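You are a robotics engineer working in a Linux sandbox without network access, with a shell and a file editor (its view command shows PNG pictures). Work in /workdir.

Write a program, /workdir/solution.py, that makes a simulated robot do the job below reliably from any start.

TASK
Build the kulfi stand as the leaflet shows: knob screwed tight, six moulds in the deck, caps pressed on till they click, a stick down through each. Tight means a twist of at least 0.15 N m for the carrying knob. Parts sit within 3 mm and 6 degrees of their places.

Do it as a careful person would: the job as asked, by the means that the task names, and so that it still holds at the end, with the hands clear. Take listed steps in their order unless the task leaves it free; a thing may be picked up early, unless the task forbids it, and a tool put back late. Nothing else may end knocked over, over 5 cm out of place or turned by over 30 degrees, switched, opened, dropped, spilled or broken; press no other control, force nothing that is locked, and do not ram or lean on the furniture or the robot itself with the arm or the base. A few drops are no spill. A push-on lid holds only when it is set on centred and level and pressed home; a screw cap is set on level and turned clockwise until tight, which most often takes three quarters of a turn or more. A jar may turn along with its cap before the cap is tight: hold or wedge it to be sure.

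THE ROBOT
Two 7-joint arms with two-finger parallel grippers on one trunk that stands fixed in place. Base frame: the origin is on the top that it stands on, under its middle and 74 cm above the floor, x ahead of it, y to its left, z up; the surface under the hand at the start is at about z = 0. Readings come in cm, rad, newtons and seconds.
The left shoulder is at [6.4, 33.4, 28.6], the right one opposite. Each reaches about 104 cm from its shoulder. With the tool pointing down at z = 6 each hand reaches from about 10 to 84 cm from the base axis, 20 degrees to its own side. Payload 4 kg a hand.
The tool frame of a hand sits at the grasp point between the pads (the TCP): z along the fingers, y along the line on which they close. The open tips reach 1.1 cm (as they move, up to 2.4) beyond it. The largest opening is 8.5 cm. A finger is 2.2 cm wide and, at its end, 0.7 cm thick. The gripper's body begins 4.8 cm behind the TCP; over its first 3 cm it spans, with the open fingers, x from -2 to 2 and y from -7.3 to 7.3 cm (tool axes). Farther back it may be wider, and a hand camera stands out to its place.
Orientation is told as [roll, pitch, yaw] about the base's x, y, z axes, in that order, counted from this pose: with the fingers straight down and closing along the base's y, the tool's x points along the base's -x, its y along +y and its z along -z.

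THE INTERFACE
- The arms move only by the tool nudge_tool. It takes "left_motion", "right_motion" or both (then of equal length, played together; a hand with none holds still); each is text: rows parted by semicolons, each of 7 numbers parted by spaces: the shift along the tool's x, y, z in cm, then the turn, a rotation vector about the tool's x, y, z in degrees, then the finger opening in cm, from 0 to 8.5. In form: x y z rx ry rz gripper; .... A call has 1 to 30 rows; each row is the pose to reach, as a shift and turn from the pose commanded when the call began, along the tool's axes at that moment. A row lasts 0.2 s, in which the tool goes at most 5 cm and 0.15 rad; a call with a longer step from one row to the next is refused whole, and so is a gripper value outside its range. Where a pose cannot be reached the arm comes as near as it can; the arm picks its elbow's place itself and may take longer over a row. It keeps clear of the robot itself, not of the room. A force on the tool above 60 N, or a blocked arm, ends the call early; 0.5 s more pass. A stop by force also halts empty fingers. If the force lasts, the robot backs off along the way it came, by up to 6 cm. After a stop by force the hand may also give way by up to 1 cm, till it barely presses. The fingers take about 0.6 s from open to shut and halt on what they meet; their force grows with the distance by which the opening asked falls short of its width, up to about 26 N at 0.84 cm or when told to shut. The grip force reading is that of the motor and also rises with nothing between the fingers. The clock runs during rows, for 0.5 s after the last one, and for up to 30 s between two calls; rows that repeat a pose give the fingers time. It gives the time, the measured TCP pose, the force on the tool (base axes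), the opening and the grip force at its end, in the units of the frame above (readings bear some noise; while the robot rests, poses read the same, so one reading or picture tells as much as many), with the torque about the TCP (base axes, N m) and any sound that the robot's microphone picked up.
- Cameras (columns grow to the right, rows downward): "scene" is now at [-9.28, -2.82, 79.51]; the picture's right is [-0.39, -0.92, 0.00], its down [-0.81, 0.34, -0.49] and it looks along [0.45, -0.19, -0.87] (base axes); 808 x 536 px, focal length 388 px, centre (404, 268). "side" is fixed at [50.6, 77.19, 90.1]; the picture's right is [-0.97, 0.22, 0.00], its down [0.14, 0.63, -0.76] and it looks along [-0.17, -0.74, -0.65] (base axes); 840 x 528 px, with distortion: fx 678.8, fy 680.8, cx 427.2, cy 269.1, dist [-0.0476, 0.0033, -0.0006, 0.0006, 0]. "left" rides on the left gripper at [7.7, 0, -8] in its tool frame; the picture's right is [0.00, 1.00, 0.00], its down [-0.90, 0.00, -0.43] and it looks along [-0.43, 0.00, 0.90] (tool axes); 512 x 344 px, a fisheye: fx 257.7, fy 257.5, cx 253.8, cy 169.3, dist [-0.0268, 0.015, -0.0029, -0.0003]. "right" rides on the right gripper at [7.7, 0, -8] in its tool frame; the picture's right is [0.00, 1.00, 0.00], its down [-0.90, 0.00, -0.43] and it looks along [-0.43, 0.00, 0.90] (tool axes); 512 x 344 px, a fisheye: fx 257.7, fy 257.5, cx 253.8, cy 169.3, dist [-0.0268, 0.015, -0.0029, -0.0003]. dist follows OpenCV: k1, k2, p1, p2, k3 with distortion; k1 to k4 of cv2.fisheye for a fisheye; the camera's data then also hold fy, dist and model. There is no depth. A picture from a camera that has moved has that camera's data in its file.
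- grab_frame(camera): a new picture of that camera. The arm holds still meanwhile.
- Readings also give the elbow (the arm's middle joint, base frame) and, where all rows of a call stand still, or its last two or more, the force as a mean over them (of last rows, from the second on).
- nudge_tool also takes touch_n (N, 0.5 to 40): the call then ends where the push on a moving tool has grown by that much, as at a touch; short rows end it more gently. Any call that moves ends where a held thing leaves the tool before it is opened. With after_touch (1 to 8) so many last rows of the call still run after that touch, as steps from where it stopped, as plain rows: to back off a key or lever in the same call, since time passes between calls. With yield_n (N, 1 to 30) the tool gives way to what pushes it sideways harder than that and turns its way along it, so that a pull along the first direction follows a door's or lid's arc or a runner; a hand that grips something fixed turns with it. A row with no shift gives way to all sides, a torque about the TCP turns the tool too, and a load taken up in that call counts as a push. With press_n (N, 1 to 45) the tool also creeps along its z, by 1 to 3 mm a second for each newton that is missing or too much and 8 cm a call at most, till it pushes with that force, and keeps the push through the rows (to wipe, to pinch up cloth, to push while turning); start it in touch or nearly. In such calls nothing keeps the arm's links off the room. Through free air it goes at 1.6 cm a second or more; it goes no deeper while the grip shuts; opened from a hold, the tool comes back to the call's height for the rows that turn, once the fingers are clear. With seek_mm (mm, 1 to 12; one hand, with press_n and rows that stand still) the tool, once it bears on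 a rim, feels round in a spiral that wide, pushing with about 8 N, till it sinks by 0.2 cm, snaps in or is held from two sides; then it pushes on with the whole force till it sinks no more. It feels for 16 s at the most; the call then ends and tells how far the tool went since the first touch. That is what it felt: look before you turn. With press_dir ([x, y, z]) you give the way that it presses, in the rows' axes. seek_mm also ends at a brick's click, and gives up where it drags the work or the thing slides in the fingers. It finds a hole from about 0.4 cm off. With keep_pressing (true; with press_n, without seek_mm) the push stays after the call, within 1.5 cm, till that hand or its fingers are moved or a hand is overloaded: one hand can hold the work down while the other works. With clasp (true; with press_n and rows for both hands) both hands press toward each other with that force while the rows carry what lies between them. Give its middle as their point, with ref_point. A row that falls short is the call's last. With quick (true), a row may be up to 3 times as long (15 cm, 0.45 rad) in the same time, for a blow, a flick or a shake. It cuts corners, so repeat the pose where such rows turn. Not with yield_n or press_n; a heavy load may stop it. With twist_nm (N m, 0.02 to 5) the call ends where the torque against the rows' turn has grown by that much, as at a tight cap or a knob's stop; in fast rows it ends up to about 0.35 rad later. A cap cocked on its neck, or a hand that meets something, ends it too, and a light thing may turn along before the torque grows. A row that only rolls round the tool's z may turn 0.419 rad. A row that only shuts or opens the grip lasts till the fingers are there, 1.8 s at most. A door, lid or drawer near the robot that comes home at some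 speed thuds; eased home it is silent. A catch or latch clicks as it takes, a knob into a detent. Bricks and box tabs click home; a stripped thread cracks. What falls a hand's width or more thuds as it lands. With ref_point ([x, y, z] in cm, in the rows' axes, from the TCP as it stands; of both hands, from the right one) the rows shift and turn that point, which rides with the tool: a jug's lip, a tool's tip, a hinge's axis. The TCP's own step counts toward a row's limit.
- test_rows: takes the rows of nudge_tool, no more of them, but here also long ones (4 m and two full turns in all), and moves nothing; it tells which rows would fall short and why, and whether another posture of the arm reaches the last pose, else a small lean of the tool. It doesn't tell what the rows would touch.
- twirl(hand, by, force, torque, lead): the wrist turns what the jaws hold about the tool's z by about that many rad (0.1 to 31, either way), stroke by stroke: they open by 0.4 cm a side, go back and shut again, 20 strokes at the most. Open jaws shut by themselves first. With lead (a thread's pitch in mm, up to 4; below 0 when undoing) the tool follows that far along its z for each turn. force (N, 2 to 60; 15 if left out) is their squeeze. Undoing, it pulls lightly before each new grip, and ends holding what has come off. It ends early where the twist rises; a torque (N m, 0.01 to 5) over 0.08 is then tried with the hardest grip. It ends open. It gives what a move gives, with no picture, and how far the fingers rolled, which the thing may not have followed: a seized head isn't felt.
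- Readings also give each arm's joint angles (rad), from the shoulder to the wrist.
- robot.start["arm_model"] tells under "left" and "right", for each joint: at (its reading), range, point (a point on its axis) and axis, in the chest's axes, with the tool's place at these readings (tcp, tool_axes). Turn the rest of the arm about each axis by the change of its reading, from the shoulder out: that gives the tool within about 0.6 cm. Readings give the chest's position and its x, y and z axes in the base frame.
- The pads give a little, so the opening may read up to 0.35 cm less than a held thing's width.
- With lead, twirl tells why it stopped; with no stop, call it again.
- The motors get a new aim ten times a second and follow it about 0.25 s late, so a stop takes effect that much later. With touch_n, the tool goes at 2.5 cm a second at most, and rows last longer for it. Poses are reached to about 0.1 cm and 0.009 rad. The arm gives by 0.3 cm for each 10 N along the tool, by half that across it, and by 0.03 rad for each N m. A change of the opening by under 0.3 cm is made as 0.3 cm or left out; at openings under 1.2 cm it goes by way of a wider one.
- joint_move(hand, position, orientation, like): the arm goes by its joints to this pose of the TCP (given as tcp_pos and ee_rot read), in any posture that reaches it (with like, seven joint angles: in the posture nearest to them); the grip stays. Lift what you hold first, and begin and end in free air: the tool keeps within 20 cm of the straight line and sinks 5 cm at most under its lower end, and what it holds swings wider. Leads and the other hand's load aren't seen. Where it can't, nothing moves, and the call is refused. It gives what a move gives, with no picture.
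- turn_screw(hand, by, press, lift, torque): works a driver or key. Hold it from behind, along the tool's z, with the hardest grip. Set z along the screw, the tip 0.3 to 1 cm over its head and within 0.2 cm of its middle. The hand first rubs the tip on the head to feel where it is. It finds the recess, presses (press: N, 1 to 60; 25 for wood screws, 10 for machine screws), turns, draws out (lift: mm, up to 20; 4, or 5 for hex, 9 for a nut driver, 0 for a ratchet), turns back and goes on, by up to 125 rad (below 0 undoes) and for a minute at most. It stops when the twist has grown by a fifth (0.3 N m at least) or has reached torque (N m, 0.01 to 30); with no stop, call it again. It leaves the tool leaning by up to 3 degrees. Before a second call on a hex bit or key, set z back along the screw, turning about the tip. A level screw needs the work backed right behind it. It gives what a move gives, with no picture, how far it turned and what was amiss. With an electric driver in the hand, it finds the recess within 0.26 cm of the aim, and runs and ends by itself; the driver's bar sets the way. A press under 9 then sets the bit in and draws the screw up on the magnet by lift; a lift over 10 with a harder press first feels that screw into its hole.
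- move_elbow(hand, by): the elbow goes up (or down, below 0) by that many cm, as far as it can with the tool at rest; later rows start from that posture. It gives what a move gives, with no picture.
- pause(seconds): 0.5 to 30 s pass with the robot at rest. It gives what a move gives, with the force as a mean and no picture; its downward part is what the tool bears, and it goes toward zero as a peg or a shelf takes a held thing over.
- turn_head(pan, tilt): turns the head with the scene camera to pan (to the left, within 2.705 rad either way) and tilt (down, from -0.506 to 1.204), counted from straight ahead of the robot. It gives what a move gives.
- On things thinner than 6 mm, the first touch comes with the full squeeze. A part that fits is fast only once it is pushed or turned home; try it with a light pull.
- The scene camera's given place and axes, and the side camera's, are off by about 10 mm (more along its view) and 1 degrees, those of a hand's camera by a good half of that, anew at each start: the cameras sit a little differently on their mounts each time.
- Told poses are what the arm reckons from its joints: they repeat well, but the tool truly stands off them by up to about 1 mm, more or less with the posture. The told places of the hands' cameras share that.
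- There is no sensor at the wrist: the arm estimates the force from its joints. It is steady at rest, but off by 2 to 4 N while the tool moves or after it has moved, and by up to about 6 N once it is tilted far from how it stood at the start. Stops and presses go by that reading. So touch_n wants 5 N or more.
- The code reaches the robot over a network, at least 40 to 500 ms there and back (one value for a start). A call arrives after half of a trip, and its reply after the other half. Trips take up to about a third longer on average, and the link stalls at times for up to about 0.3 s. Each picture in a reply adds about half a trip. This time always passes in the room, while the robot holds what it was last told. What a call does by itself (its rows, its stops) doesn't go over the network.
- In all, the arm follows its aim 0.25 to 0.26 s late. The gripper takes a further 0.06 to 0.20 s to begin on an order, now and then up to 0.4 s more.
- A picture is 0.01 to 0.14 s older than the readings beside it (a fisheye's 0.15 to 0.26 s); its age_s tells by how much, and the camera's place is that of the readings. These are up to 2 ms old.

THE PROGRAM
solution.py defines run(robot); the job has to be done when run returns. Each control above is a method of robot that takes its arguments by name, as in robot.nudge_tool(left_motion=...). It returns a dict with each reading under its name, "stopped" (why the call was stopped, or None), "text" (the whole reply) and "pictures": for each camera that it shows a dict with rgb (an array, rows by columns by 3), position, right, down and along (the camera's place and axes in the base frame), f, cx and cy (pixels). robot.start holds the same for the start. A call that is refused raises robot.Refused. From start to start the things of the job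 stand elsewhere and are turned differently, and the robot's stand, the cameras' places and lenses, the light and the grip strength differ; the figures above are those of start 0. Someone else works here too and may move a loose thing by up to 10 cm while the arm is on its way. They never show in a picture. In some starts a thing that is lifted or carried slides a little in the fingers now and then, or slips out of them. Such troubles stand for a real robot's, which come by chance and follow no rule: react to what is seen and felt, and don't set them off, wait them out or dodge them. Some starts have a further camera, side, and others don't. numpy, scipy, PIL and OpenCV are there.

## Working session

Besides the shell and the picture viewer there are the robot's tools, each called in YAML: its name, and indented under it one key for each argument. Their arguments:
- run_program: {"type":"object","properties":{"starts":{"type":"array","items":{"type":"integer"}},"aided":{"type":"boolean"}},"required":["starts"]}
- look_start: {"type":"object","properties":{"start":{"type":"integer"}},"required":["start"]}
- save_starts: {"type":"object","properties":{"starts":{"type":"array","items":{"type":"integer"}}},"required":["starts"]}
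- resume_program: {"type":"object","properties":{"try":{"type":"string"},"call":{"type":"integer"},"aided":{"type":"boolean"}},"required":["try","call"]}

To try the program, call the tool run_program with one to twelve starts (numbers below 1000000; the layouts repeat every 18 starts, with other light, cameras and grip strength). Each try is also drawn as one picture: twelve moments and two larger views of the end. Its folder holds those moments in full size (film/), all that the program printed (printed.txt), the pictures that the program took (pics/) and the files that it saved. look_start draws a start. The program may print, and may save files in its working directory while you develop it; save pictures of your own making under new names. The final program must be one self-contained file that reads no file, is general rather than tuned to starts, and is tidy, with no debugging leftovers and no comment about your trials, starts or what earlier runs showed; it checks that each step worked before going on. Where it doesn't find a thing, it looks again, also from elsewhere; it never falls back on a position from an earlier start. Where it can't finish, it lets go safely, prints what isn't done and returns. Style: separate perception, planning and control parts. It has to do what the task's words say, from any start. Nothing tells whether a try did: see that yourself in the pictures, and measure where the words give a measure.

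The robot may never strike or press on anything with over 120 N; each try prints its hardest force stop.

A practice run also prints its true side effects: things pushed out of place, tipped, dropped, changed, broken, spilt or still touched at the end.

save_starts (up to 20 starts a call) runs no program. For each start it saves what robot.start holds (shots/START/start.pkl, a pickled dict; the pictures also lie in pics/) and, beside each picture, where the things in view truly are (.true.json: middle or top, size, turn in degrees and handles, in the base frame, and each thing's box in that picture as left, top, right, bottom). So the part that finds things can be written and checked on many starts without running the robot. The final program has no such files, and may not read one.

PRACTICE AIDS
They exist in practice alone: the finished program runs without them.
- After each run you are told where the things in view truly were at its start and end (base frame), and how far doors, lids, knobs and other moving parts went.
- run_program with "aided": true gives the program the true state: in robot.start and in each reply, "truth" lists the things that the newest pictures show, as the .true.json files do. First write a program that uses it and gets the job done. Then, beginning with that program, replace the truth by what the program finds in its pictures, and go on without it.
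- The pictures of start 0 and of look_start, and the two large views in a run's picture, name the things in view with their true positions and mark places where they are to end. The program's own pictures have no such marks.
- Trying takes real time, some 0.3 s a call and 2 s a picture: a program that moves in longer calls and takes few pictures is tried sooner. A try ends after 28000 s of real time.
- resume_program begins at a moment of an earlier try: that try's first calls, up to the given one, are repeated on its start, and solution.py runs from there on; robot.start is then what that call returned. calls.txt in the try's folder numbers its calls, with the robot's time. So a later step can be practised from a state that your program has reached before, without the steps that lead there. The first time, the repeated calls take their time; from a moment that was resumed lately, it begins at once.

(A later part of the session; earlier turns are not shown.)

View /workdir/v/scenes0.png

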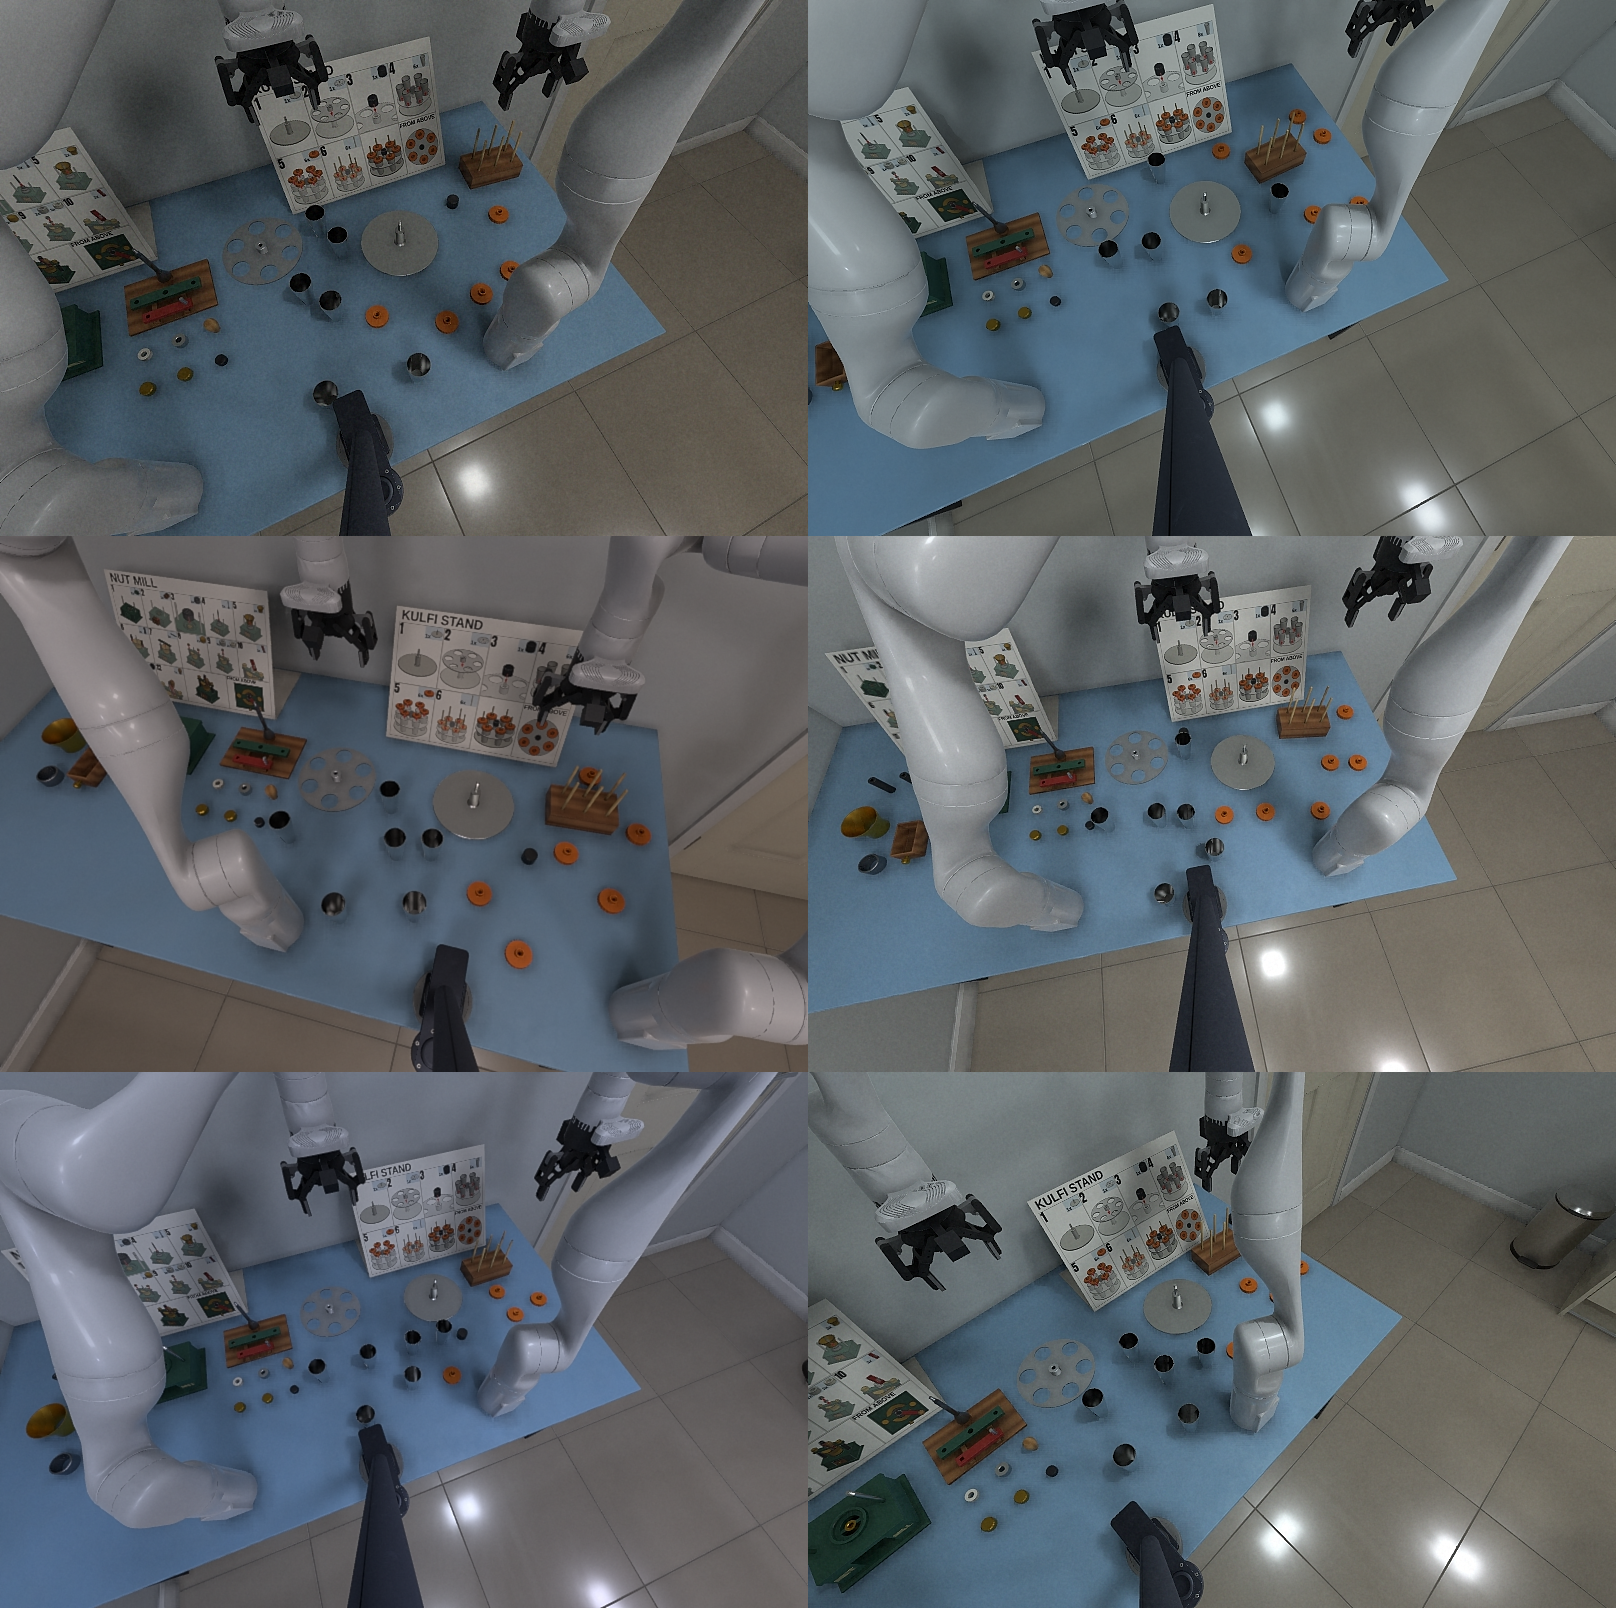

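View /workdir/v/scenes1.png

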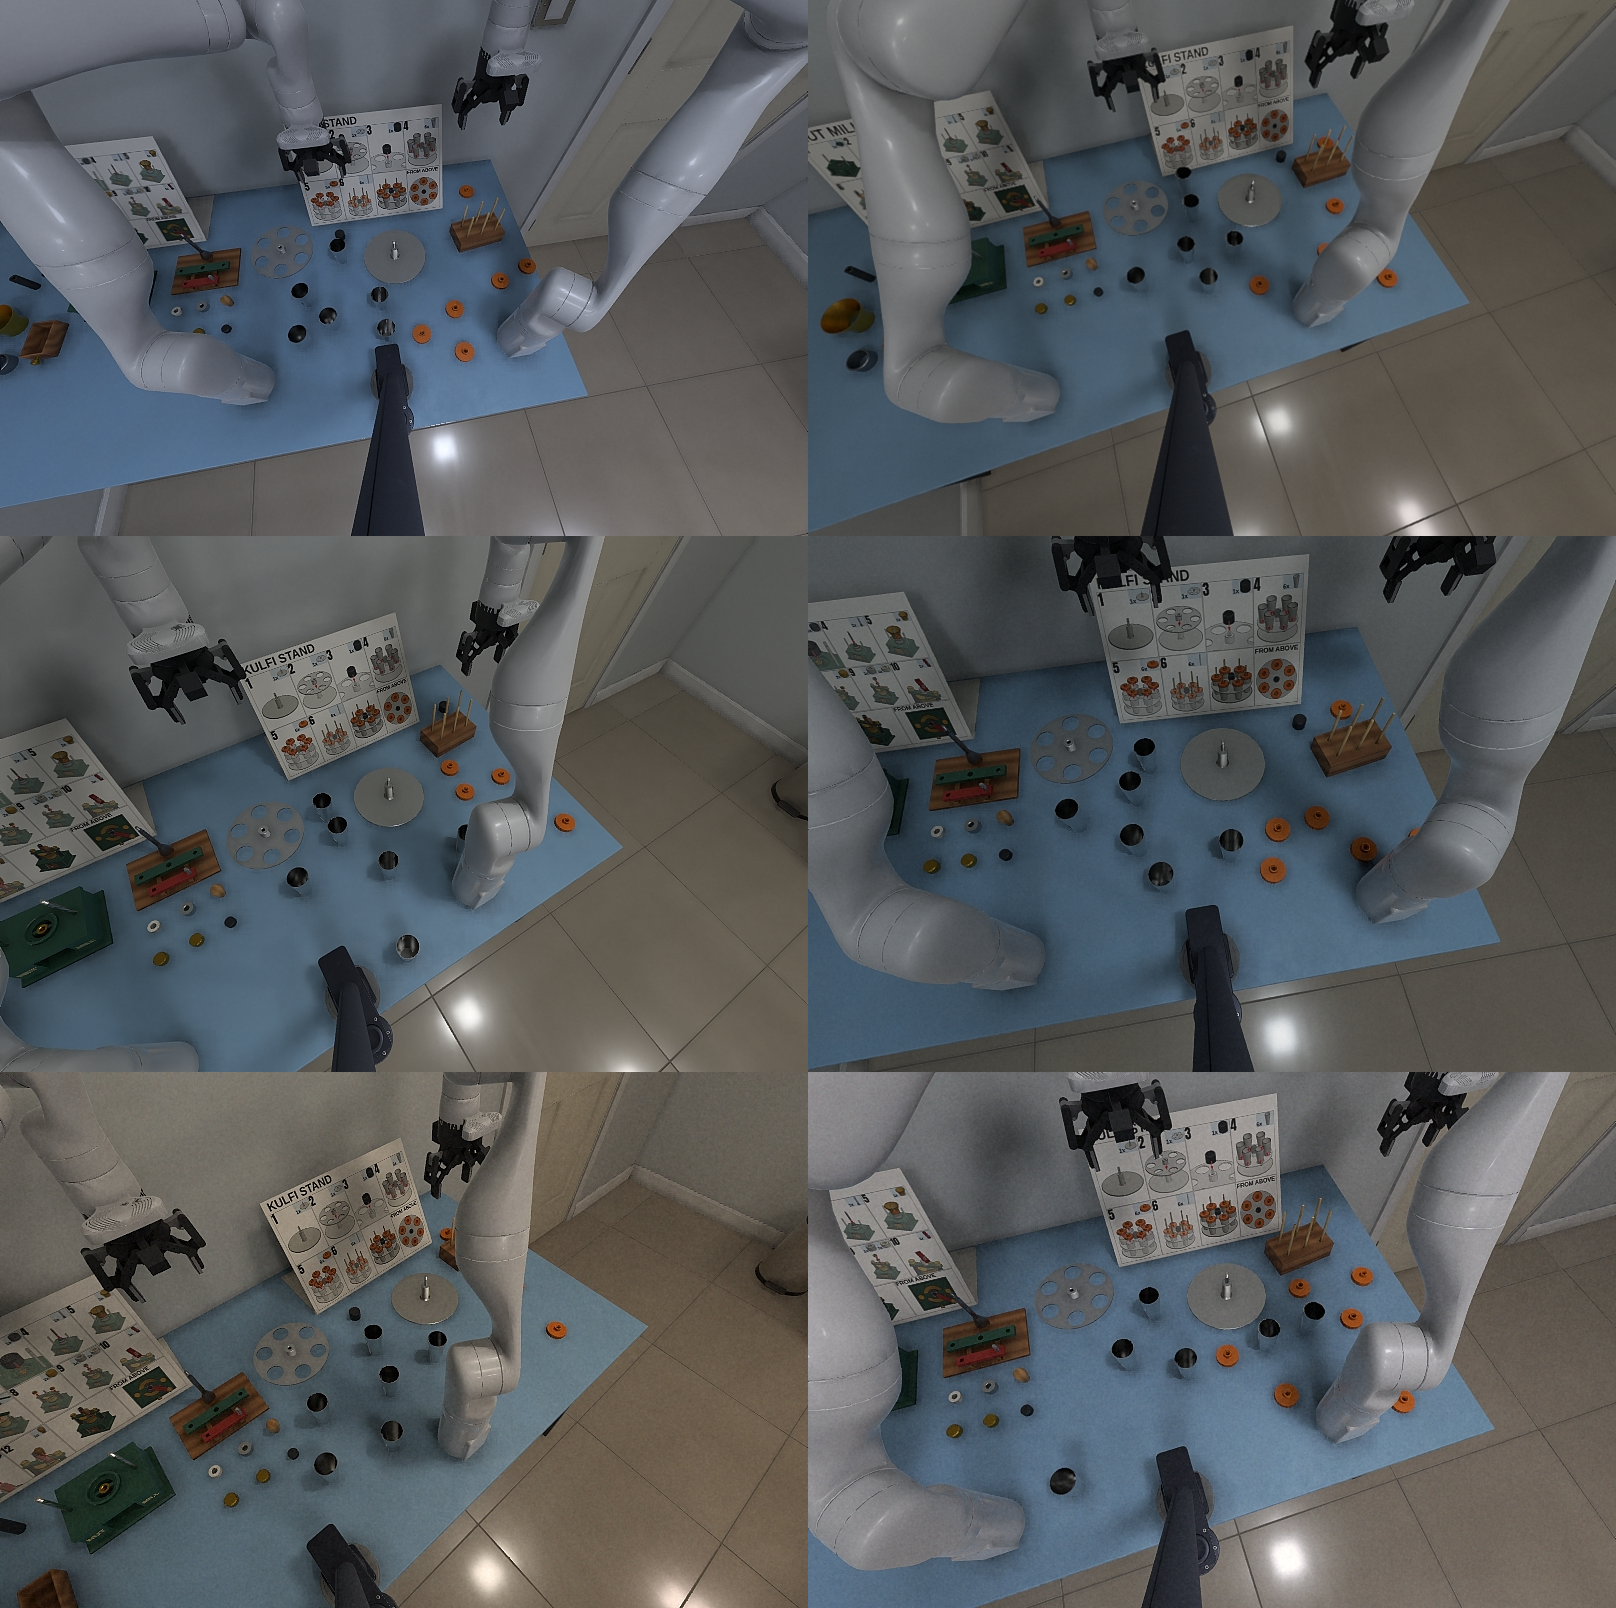

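View /workdir/v/scenes2.png

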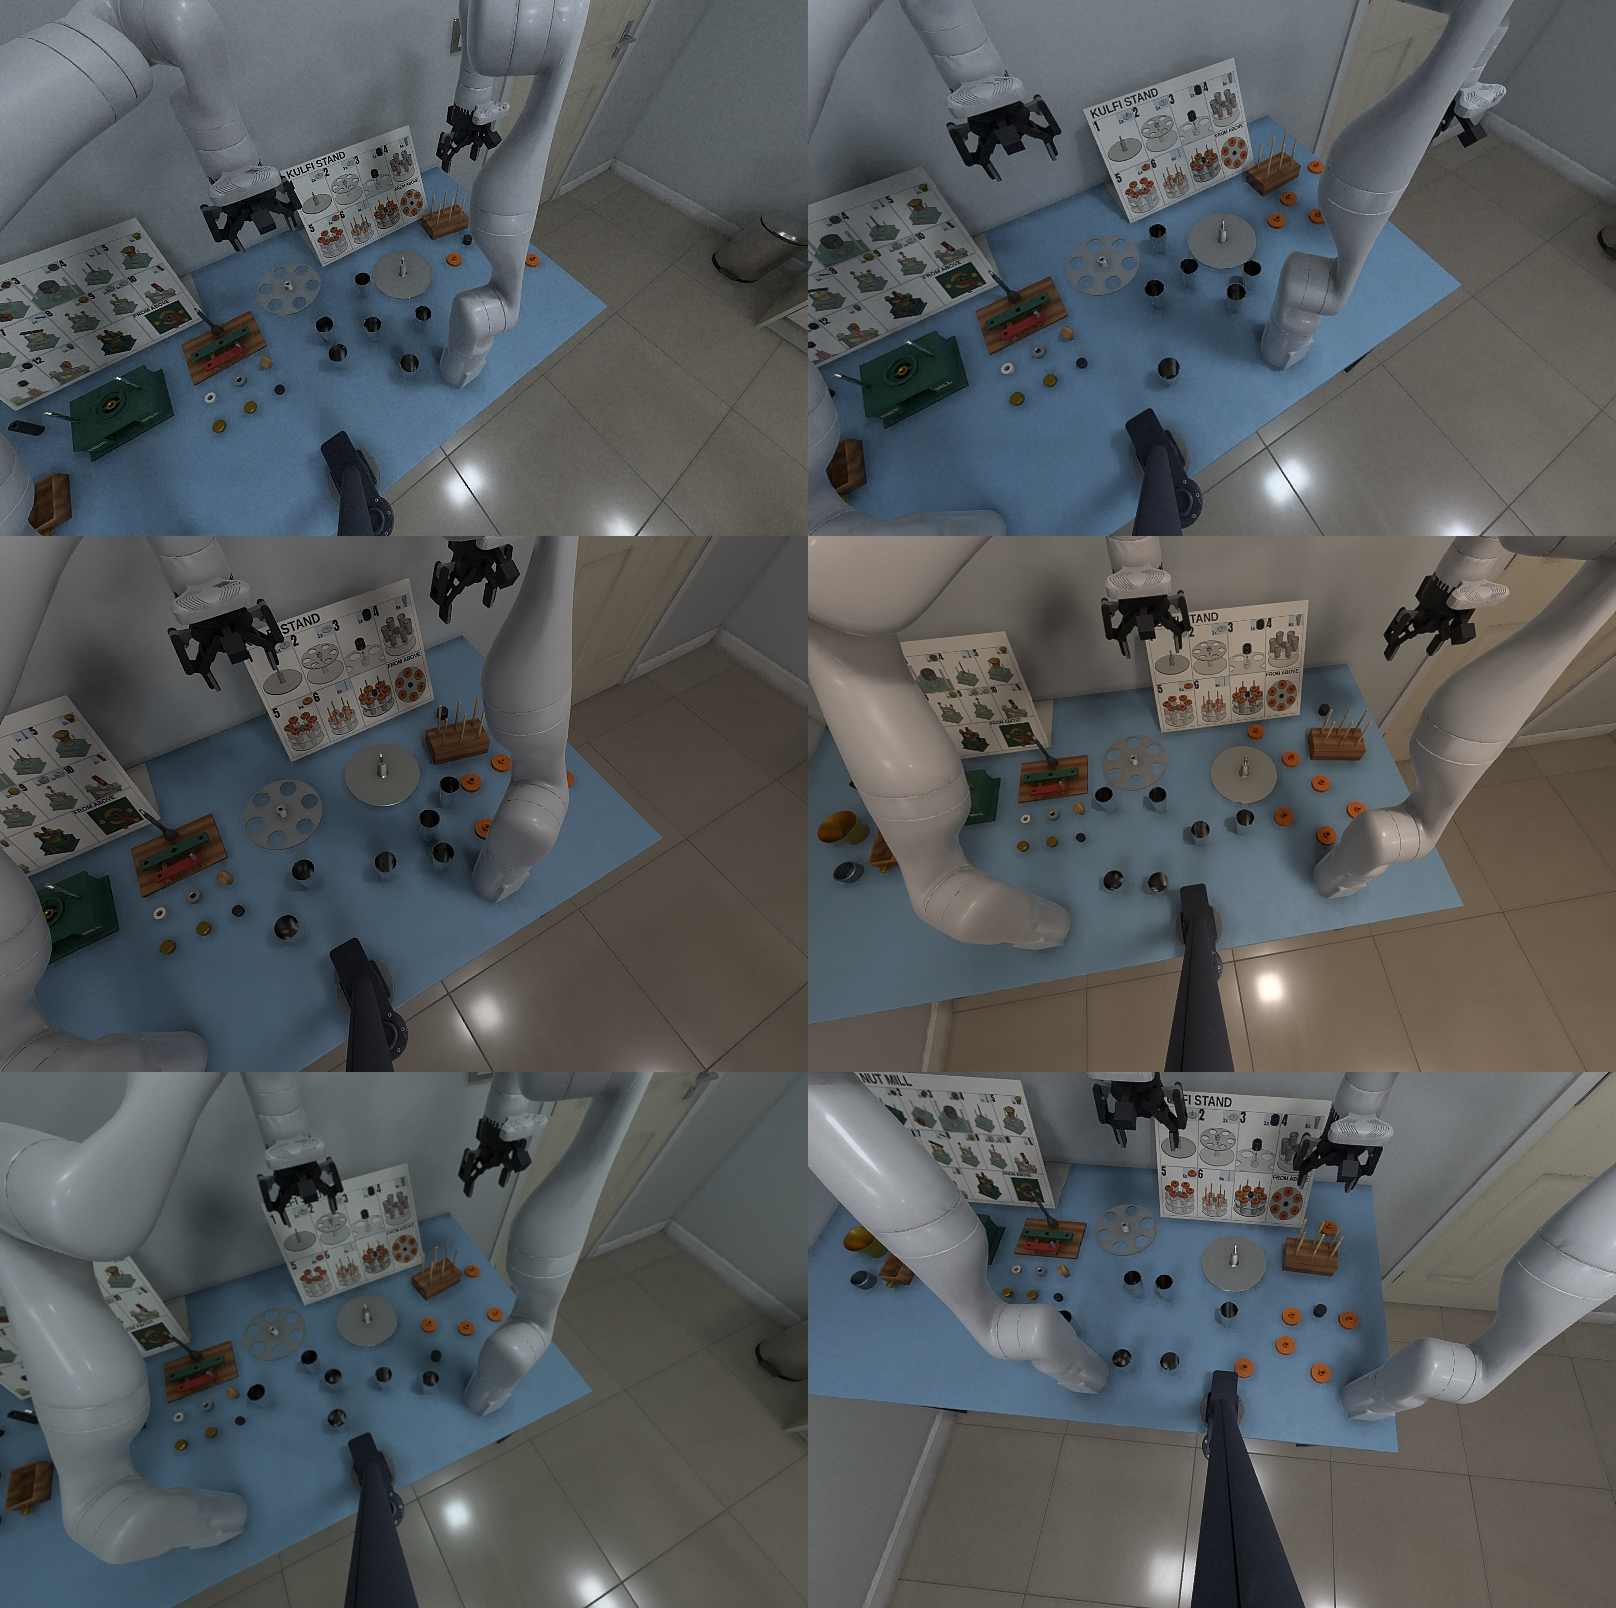

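```bash
cd /workdir; cat > base.py <<'E'
import numpy as np, cv2, pickle, time
from scipy.spatial.transform import Rotation as Rot
R0=np.diag([-1.,1,-1])
def ori(r=0,p=0,y=0): return Rot.from_euler('xyz',[r,p,y]).as_matrix()@R0
class Arm:
    def __init__(s,robot,name):
        s.r=robot;s.n=name
        st=robot.start
        s.p=np.array(st[name+'_tcp_pos'],float);s.R=ori(*st[name+'_ee_rot']);s.g=min(8.5,st[name+'_width'])
    def rows(s,p,R,g,step=4.0):
        d=s.R.T@(np.array(p)-s.p); rv=Rot.from_matrix(s.R.T@R).as_rotvec()
        n=int(max(1,np.ceil(np.linalg.norm(d)/step),np.ceil(np.linalg.norm(rv)/0.14)))
        return [[*(d*k/n),*np.degrees(rv*k/n),g] for k in range(1,n+1)]
    def go(s,p=None,R=None,g=None,step=4.0,hold=0,**kw):
        p=s.p if p is None else np.array(p,float);R=s.R if R is None else R;g=s.g if g is None else g
        rows=s.rows(p,R,g,step); rows+= [rows[-1]]*hold
        txt='; '.join(' '.join('%.4f'%v for v in r) for r in rows)
        t=time.time()
        o=s.r.nudge_tool(**{s.n+'_motion':txt},**kw)
        s.p=p;s.R=R;s.g=g
        print(s.n,'go',np.round(p,2),kw,'->',o[s.n+'_tcp_pos'],o[s.n+'_ee_rot'],'F',o[s.n+'_force'],'w',o[s.n+'_width'],o[s.n+'_grasp_force'],'t',o['time'],o['stopped'],list(o.get('pictures',{})),'real %.1f'%(time.time()-t))
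        return o
E
cat base.py > solution.py; cat >> solution.py <<'E'
def run(robot):
    print(dir(robot))
    L=Arm(robot,'left');A=Arm(robot,'right')
    o=L.go([40,15,37]); print(o['text']); print(o.keys())
    def shot(h):
        t=time.time();o=robot.grab_frame(camera=h);print('grab',time.time()-t,o['time'],list(o['pictures']))
    A.go([44,-20,30],ori(0,-0.55,0));shot('right')
    A.go([50,-14,26],ori(0,-0.55,0));shot('right')
    A.go([50,-30,26],ori(0,-0.55,0));shot('right')
    A.go([37.8,-23,20],ori());shot('right')
    A.go([37.8,-23,11],ori());shot('right')
    A.go([37.8,-23,20],ori())
    A.go([42.8,-39.5,20],ori())
    A.go([42.8,-39.5,5],ori());shot('right')
    A.go([42.8,-39.5,20],ori())
    A.go([46.8,-53.3,20],ori());shot('right')
    A.go([20,-24.1,20],ori())
    A.go([15.2,-24.1,20],ori(0,0,0.8))
    A.go([15.2,-24.1,5],ori(0,0,0.8));shot('right')
    A.go([15.2,-24.1,25])
    L.go([48.6,7.3,20]);shot('left')
    L.go([48.6,7.3,5]);shot('left')
    L.go([48.6,7.3,20])
    L.go([32,1.2,20])
    L.go([32,1.2,11]);shot('left')
    L.go([32,1.2,25])
E
```

```text
(no output)
```

run_program:
  starts: [0]
  aided: true

```text
start 0: the program crashed; ended at 7 s after 3 calls; force stops 0; side effects: none; picture: runs/002_start0/film.png
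truly, at the start (base frame, cm): kulfi stand base middle [37.8, -23.0, 4.4], turned -90.0 degrees; six-hole deck middle [48.6, 7.3, 1.1], turned -91.0 degrees; kulfi mould middle [7.6, -13.6, 4.3], turned -83.0 degrees; bamboo stick middle [47.2, -48.8, 7.4], turned 85.0 degrees; kulfi mould middle [47.4, -6.7, 4.3], turned -73.0 degrees; bamboo stick middle [46.8, -53.3, 7.4], turned 85.0 degrees; kulfi mould middle [9.5, 3.3, 4.3], turned 13.0 degrees; bamboo stick middle [46.4, -57.8, 7.4], turned 85.0 degrees; kulfi mould middle [32.0, 1.2, 4.3], turned -90.0 degrees; bamboo stick middle [51.2, -49.2, 7.4], turned 85.0 degrees; kulfi mould middle [39.9, -9.3, 4.3], turned 159.0 degrees; bamboo stick middle [50.8, -53.6, 7.4], turned 85.0 degrees; kulfi mould middle [25.9, -3.1, 4.3], turned -86.0 degrees; bamboo stick middle [50.4, -58.1, 7.4], turned 85.0 degrees; carrying knob middle [42.8, -39.5, 1.4], turned -77.0 degrees; mould cap middle [15.2, -24.1, 1.0], turned 163.0 degrees
truly, at the end (base frame, cm): kulfi stand base middle [37.8, -23.0, 4.4], turned -90.0 degrees; six-hole deck middle [48.6, 7.3, 1.1], turned -91.0 degrees; kulfi mould middle [7.6, -13.6, 4.3], turned -83.0 degrees; bamboo stick middle [47.2, -48.8, 7.4], turned 85.0 degrees; kulfi mould middle [47.4, -6.7, 4.3], turned -73.0 degrees; bamboo stick middle [46.8, -53.3, 7.4], turned 85.0 degrees; kulfi mould middle [9.5, 3.3, 4.3], turned 13.0 degrees; bamboo stick middle [46.4, -57.8, 7.4], turned 85.0 degrees; kulfi mould middle [32.0, 1.2, 4.3], turned -90.0 degrees; bamboo stick middle [51.2, -49.2, 7.4], turned 85.0 degrees; kulfi mould middle [39.9, -9.3, 4.3], turned 159.0 degrees; bamboo stick middle [50.8, -53.6, 7.4], turned 85.0 degrees; kulfi mould middle [25.9, -3.1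, 4.3], turned -86.0 degrees; bamboo stick middle [50.4, -58.1, 7.4], turned 85.0 degrees; carrying knob middle [42.8, -39.5, 1.4], turned -77.0 degrees; mould cap middle [15.2, -24.1, 1.0], turned 163.0 degrees
__', '__delattr__', '__dict__', '__dir__', '__doc__', '__eq__', '__firstlineno__', '__format__', '__ge__', '__getattr__', '__getattribute__', '__getstate__', '__gt__', '__hash__', '__init__', '__init_subclass__', '__le__', '__lt__', '__module__', '__ne__', '__new__', '__reduce__', '__reduce_ex__', '__repr__', '__setattr__', '__sizeof__', '__static_attributes__', '__str__', '__subclasshook__', '__weakref__', '_answer', '_n', 'start']
left go [40. 15. 37.] {} -> [40.06, 14.91, 37.01] [0.0, 0.0, 0.0] F [0.6, 0.2, 1.2] w 8.51 0.0 t 2.6 None [] real 2.5
time: 2.6
left_tcp_pos: [40.06, 14.91, 37.01]
left_ee_rot: [0.0, 0.0, 0.0]
left_force: [0.6, 0.2, 1.2]
left_moment: [-0.05, -0.01, 0.03]
left_width: 8.51
left_grasp_force: 0.0
left_joint angles: [0.538, 0.171, 0.066, 1.466, -0.01, 1.504, 2.67]
left_elbow: [12.4, 29.81, 70.0]
right_tcp_pos: [39.06, -48.7, 31.56]
right_ee_rot: [0.0, 0.0, 0.0]
right_force: [0.1, -0.1, 0.1]
right_moment: [0.01, 0.0, -0.05]
right_width: 8.51
right_grasp_force: 0.0
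right_joint angles: [0.134, 0.159, 0.689, 1.689, -0.103, 1.33, -2.569]
right_elbow: [13.09, -32.7, 70.08]
left joints allow a turn about the tool's z of: [0.349, -5.934]
chest position: [0.02, 0.0, 28.58]
chest axes: [[1.0, 0.0, 0.0], [0.0, 1.0, 0.0], [0.0, 0.0, 1.0]]
head pan, tilt: [-0.398, 1.065]
dict_keys(['stopped', 'text', 'time', 'left_tcp_pos', 'left_ee_rot', 'left_force', 'left_moment', 'left_width', 'left_grasp_force', 'left_joint angles', 'left_elbow', 'right_tcp_pos', 'right_ee_rot', 'right_force', 'right_moment', 'right_width', 'right_grasp_force', 'right_joint angles', 'right_elbow', "left joints allow a turn about the tool's z of", 'chest position', 'chest axes', 'head pan, tilt', 'truth', 'pictures'])
right go [ 44. -20.  30.] {} -> [43.94, -20.06, 29.97] [-0.003, -0.55, -0.002] F [-0.6, -1.9, -0.4] w 8.51 0.0 t 6.7 None [] real 3.9
Traceback (most recent call last):
  File "solution.py", line 29, in run
    A.go([44,-20,30],ori(0,-0.55,0));shot('right')
                                     ~~~~^^^^^^^^^
  File "solution.py", line 28, in shot
    t=time.time();o=robot.grab_frame(camera=h);print('grab',time.time()-t,o['time'],list(o['pictures']))
                                                                          ~^^^^^^^^
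KeyError: 'time'
```

```bash
cd /workdir; sed -i "s/print('grab',time.time()-t,o\['time'\],list(o\['pictures'\]))/print('grab',time.time()-t,list(o),o['text'])/; s/print(dir(robot))/pass/; s/; print(o\['text'\]); print(o.keys())//" solution.py
```

```text
(no output)
```

run_program:
  starts: [0]

```text
start 0: the program ran to its end; ended at 41 s after 32 calls; force stops 0; side effects: none; picture: runs/003_start0/film.png
truly, at the start (base frame, cm): kulfi stand base middle [37.8, -23.0, 4.4], turned -90.0 degrees; six-hole deck middle [48.6, 7.3, 1.1], turned -91.0 degrees; kulfi mould middle [7.6, -13.6, 4.3], turned -83.0 degrees; bamboo stick middle [47.2, -48.8, 7.4], turned 85.0 degrees; kulfi mould middle [47.4, -6.7, 4.3], turned -73.0 degrees; bamboo stick middle [46.8, -53.3, 7.4], turned 85.0 degrees; kulfi mould middle [9.5, 3.3, 4.3], turned 13.0 degrees; bamboo stick middle [46.4, -57.8, 7.4], turned 85.0 degrees; kulfi mould middle [32.0, 1.2, 4.3], turned -90.0 degrees; bamboo stick middle [51.2, -49.2, 7.4], turned 85.0 degrees; kulfi mould middle [39.9, -9.3, 4.3], turned 159.0 degrees; bamboo stick middle [50.8, -53.6, 7.4], turned 85.0 degrees; kulfi mould middle [25.9, -3.1, 4.3], turned -86.0 degrees; bamboo stick middle [50.4, -58.1, 7.4], turned 85.0 degrees; carrying knob middle [42.8, -39.5, 1.4], turned -77.0 degrees; mould cap middle [15.2, -24.1, 1.0], turned 163.0 degrees
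truly, at the end (base frame, cm): kulfi stand base middle [37.8, -23.0, 4.4], turned -90.0 degrees; six-hole deck middle [48.6, 7.3, 1.1], turned -91.0 degrees; kulfi mould middle [7.6, -13.6, 4.3], turned -83.0 degrees; bamboo stick middle [47.2, -48.8, 7.4], turned 85.0 degrees; kulfi mould middle [47.4, -6.7, 4.3], turned -73.0 degrees; bamboo stick middle [46.8, -53.3, 7.4], turned 85.0 degrees; kulfi mould middle [9.5, 3.3, 4.3], turned 13.0 degrees; bamboo stick middle [46.4, -57.8, 7.4], turned 85.0 degrees; kulfi mould middle [32.0, 1.2, 4.3], turned -90.0 degrees; bamboo stick middle [51.2, -49.2, 7.4], turned 85.0 degrees; kulfi mould middle [39.9, -9.3, 4.3], turned 159.0 degrees; bamboo stick middle [50.8, -53.6, 7.4], turned 85.0 degrees; kulfi mould middle [25.9, -3.1, 4.3], turned -86.0 degrees; bamboo stick middle [50.4, -58.1, 7.4], turned 85.0 degrees; carrying knob middle [42.8, -39.5, 1.4], turned -77.0 degrees; mould cap middle [15.2, -24.1, 1.0], turned 163.0 degrees
.1, 0.4, 1.8] w 8.51 0.0 t 13.2 None [] real 1.2
grab 1.1660716533660889 ['stopped', 'text', 'taken', 'pictures'] taken
right go [ 37.8 -23.   20. ] {} -> [37.83, -22.93, 20.03] [0.0, 0.0, 0.0] F [-0.8, 0.0, -1.0] w 8.51 0.1 t 14.8 None [] real 1.2
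right go [ 42.8 -39.5  20. ] {} -> [42.83, -39.47, 20.05] [0.003, 0.004, 0.0] F [-0.8, 0.4, 0.3] w 8.51 0.1 t 16.5 None [] real 1.3
right go [ 42.8 -39.5   5. ] {} -> [42.78, -39.49, 4.93] [0.0, 0.006, -0.002] F [-0.1, -0.5, 1.2] w 8.51 0.0 t 17.9 None [] real 1.2
grab 1.4163782596588135 ['stopped', 'text', 'taken', 'pictures'] taken
right go [ 42.8 -39.5  20. ] {} -> [42.81, -39.53, 19.96] [0.0, 0.002, 0.0] F [-0.9, 0.2, -0.1] w 8.51 0.2 t 20.3 None [] real 1.7
right go [ 46.8 -53.3  20. ] {} -> [46.81, -53.32, 19.94] [0.004, 0.004, 0.0] F [-0.7, 0.5, 0.9] w 8.51 0.0 t 21.7 None [] real 1.2
grab 1.1237609386444092 ['stopped', 'text', 'taken', 'pictures'] taken
right go [ 20.  -24.1  20. ] {} -> [19.94, -24.11, 19.94] [-0.003, -0.004, -0.002] F [0.4, -0.3, 0.5] w 8.51 0.1 t 24.6 None [] real 1.9
right go [ 15.2 -24.1  20. ] {} -> [18.58, -24.08, 19.97] [0.002, -0.002, 0.238] F [0.8, -0.3, 0.0] w 8.51 0.0 t 25.9 None [] real 1.5
right go [ 15.2 -24.1   5. ] {} -> [18.68, -24.09, 15.36] [-0.003, 0.007, 0.235] F [0.0, -2.7, 0.2] w 8.51 0.1 t 28.4 None [] real 1.7
grab 1.1458535194396973 ['stopped', 'text', 'taken', 'pictures'] taken
right go [ 15.2 -24.1  25. ] {} -> [18.67, -23.99, 35.4] [-0.002, 0.0, 0.236] F [-0.1, 0.1, -0.9] w 8.51 0.1 t 31.2 None [] real 2.0
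left go [48.6  7.3 20. ] {} -> [48.57, 7.28, 19.99] [0.002, 0.002, 0.0] F [-1.6, -1.6, 0.8] w 8.51 0.0 t 33.0 None [] real 1.9
grab 1.1021575927734375 ['stopped', 'text', 'taken', 'pictures'] taken
left go [48.6  7.3  5. ] {} -> [48.61, 7.37, 4.99] [0.0, 0.0, 0.0] F [-0.5, -0.4, 0.0] w 8.51 0.0 t 34.6 None [] real 1.3
grab 1.1857211589813232 ['stopped', 'text', 'taken', 'pictures'] taken
left go [48.6  7.3 20. ] {} -> [48.6, 7.3, 20.04] [0.0, -0.002, 0.0] F [0.5, 0.8, -1.7] w 8.51 0.0 t 36.4 None [] real 1.3
left go [32.   1.2 20. ] {} -> [31.95, 1.24, 20.03] [0.0, -0.002, -0.002] F [-0.9, 0.4, -1.1] w 8.51 0.1 t 38.2 None [] real 2.0
left go [32.   1.2 11. ] {} -> [31.99, 1.22, 10.97] [0.002, 0.002, 0.0] F [-1.9, -0.3, 0.0] w 8.51 0.0 t 39.4 None [] real 1.0
grab 1.1120436191558838 ['stopped', 'text', 'taken', 'pictures'] taken
left go [32.   1.2 25. ] {} -> [32.02, 1.3, 25.02] [0.0, -0.002, -0.002] F [-0.5, -1.8, -0.2] w 8.51 0.1 t 41.2 None [] real 1.4
```

```bash
cd /workdir; ls runs/003_start0 runs/003_start0/pics; cat runs/003_start0/calls.txt | cut -c1-200 | head -20; python3 -c "
import cv2,glob,numpy as np
fs=sorted(f for f in glob.glob('runs/003_start0/pics/*.png') if not '000_' in f)
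print(fs)
ims=[cv2.resize(cv2.imread(f),None,fx=2,fy=2,interpolation=cv2.INTER_CUBIC) for f in fs]
cv2.imwrite('v/a.png',np.vstack([np.hstack([i[::-1,::-1] for i in ims[1:3]])]))
cv2.imwrite('v/a0.png',ims[0][::-1,::-1])
cv2.imwrite('v/b.png',np.vstack([np.hstack(ims[3:5]),np.hstack(ims[5:7])]))
cv2.imwrite('v/c.png',np.vstack([np.hstack(ims[7:9]),np.hstack(ims[9:11])]))
"
```

```text
runs/003_start0:
calls.txt
film
film.png
pics
printed.txt
solution.py

runs/003_start0/pics:
000_left.json
000_left.png
000_right.json
000_right.png
000_scene.json
000_scene.png
000_side.json
000_side.png
004_right.json
004_right.png
006_right.json
006_right.png
008_right.json
008_right.png
011_right.json
011_right.png
013_right.json
013_right.png
018_right.json
018_right.png
021_right.json
021_right.png
026_right.json
026_right.png
030_left.json
030_left.png
032_left.json
032_left.png
037_left.json
037_left.png
1 1.8 s nudge_tool
2 6.0 s nudge_tool
3 6.2 s grab_frame
4 7.4 s nudge_tool
5 7.6 s grab_frame
6 9.8 s nudge_tool
7 9.9 s grab_frame
8 11.7 s nudge_tool
9 11.8 s grab_frame
10 13.2 s nudge_tool
11 13.3 s grab_frame
12 14.8 s nudge_tool
13 16.5 s nudge_tool
14 17.9 s nudge_tool
15 18.0 s grab_frame
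16 20.3 s nudge_tool
17 21.7 s nudge_tool
18 21.8 s grab_frame
19 24.6 s nudge_tool
20 25.9 s nudge_tool
['runs/003_start0/pics/004_right.png', 'runs/003_start0/pics/006_right.png', 'runs/003_start0/pics/008_right.png', 'runs/003_start0/pics/011_right.png', 'runs/003_start0/pics/013_right.png', 'runs/003_start0/pics/018_right.png', 'runs/003_start0/pics/021_right.png', 'runs/003_start0/pics/026_right.png', 'runs/003_start0/pics/030_left.png', 'runs/003_start0/pics/032_left.png', 'runs/003_start0/pics/037_left.png']
```

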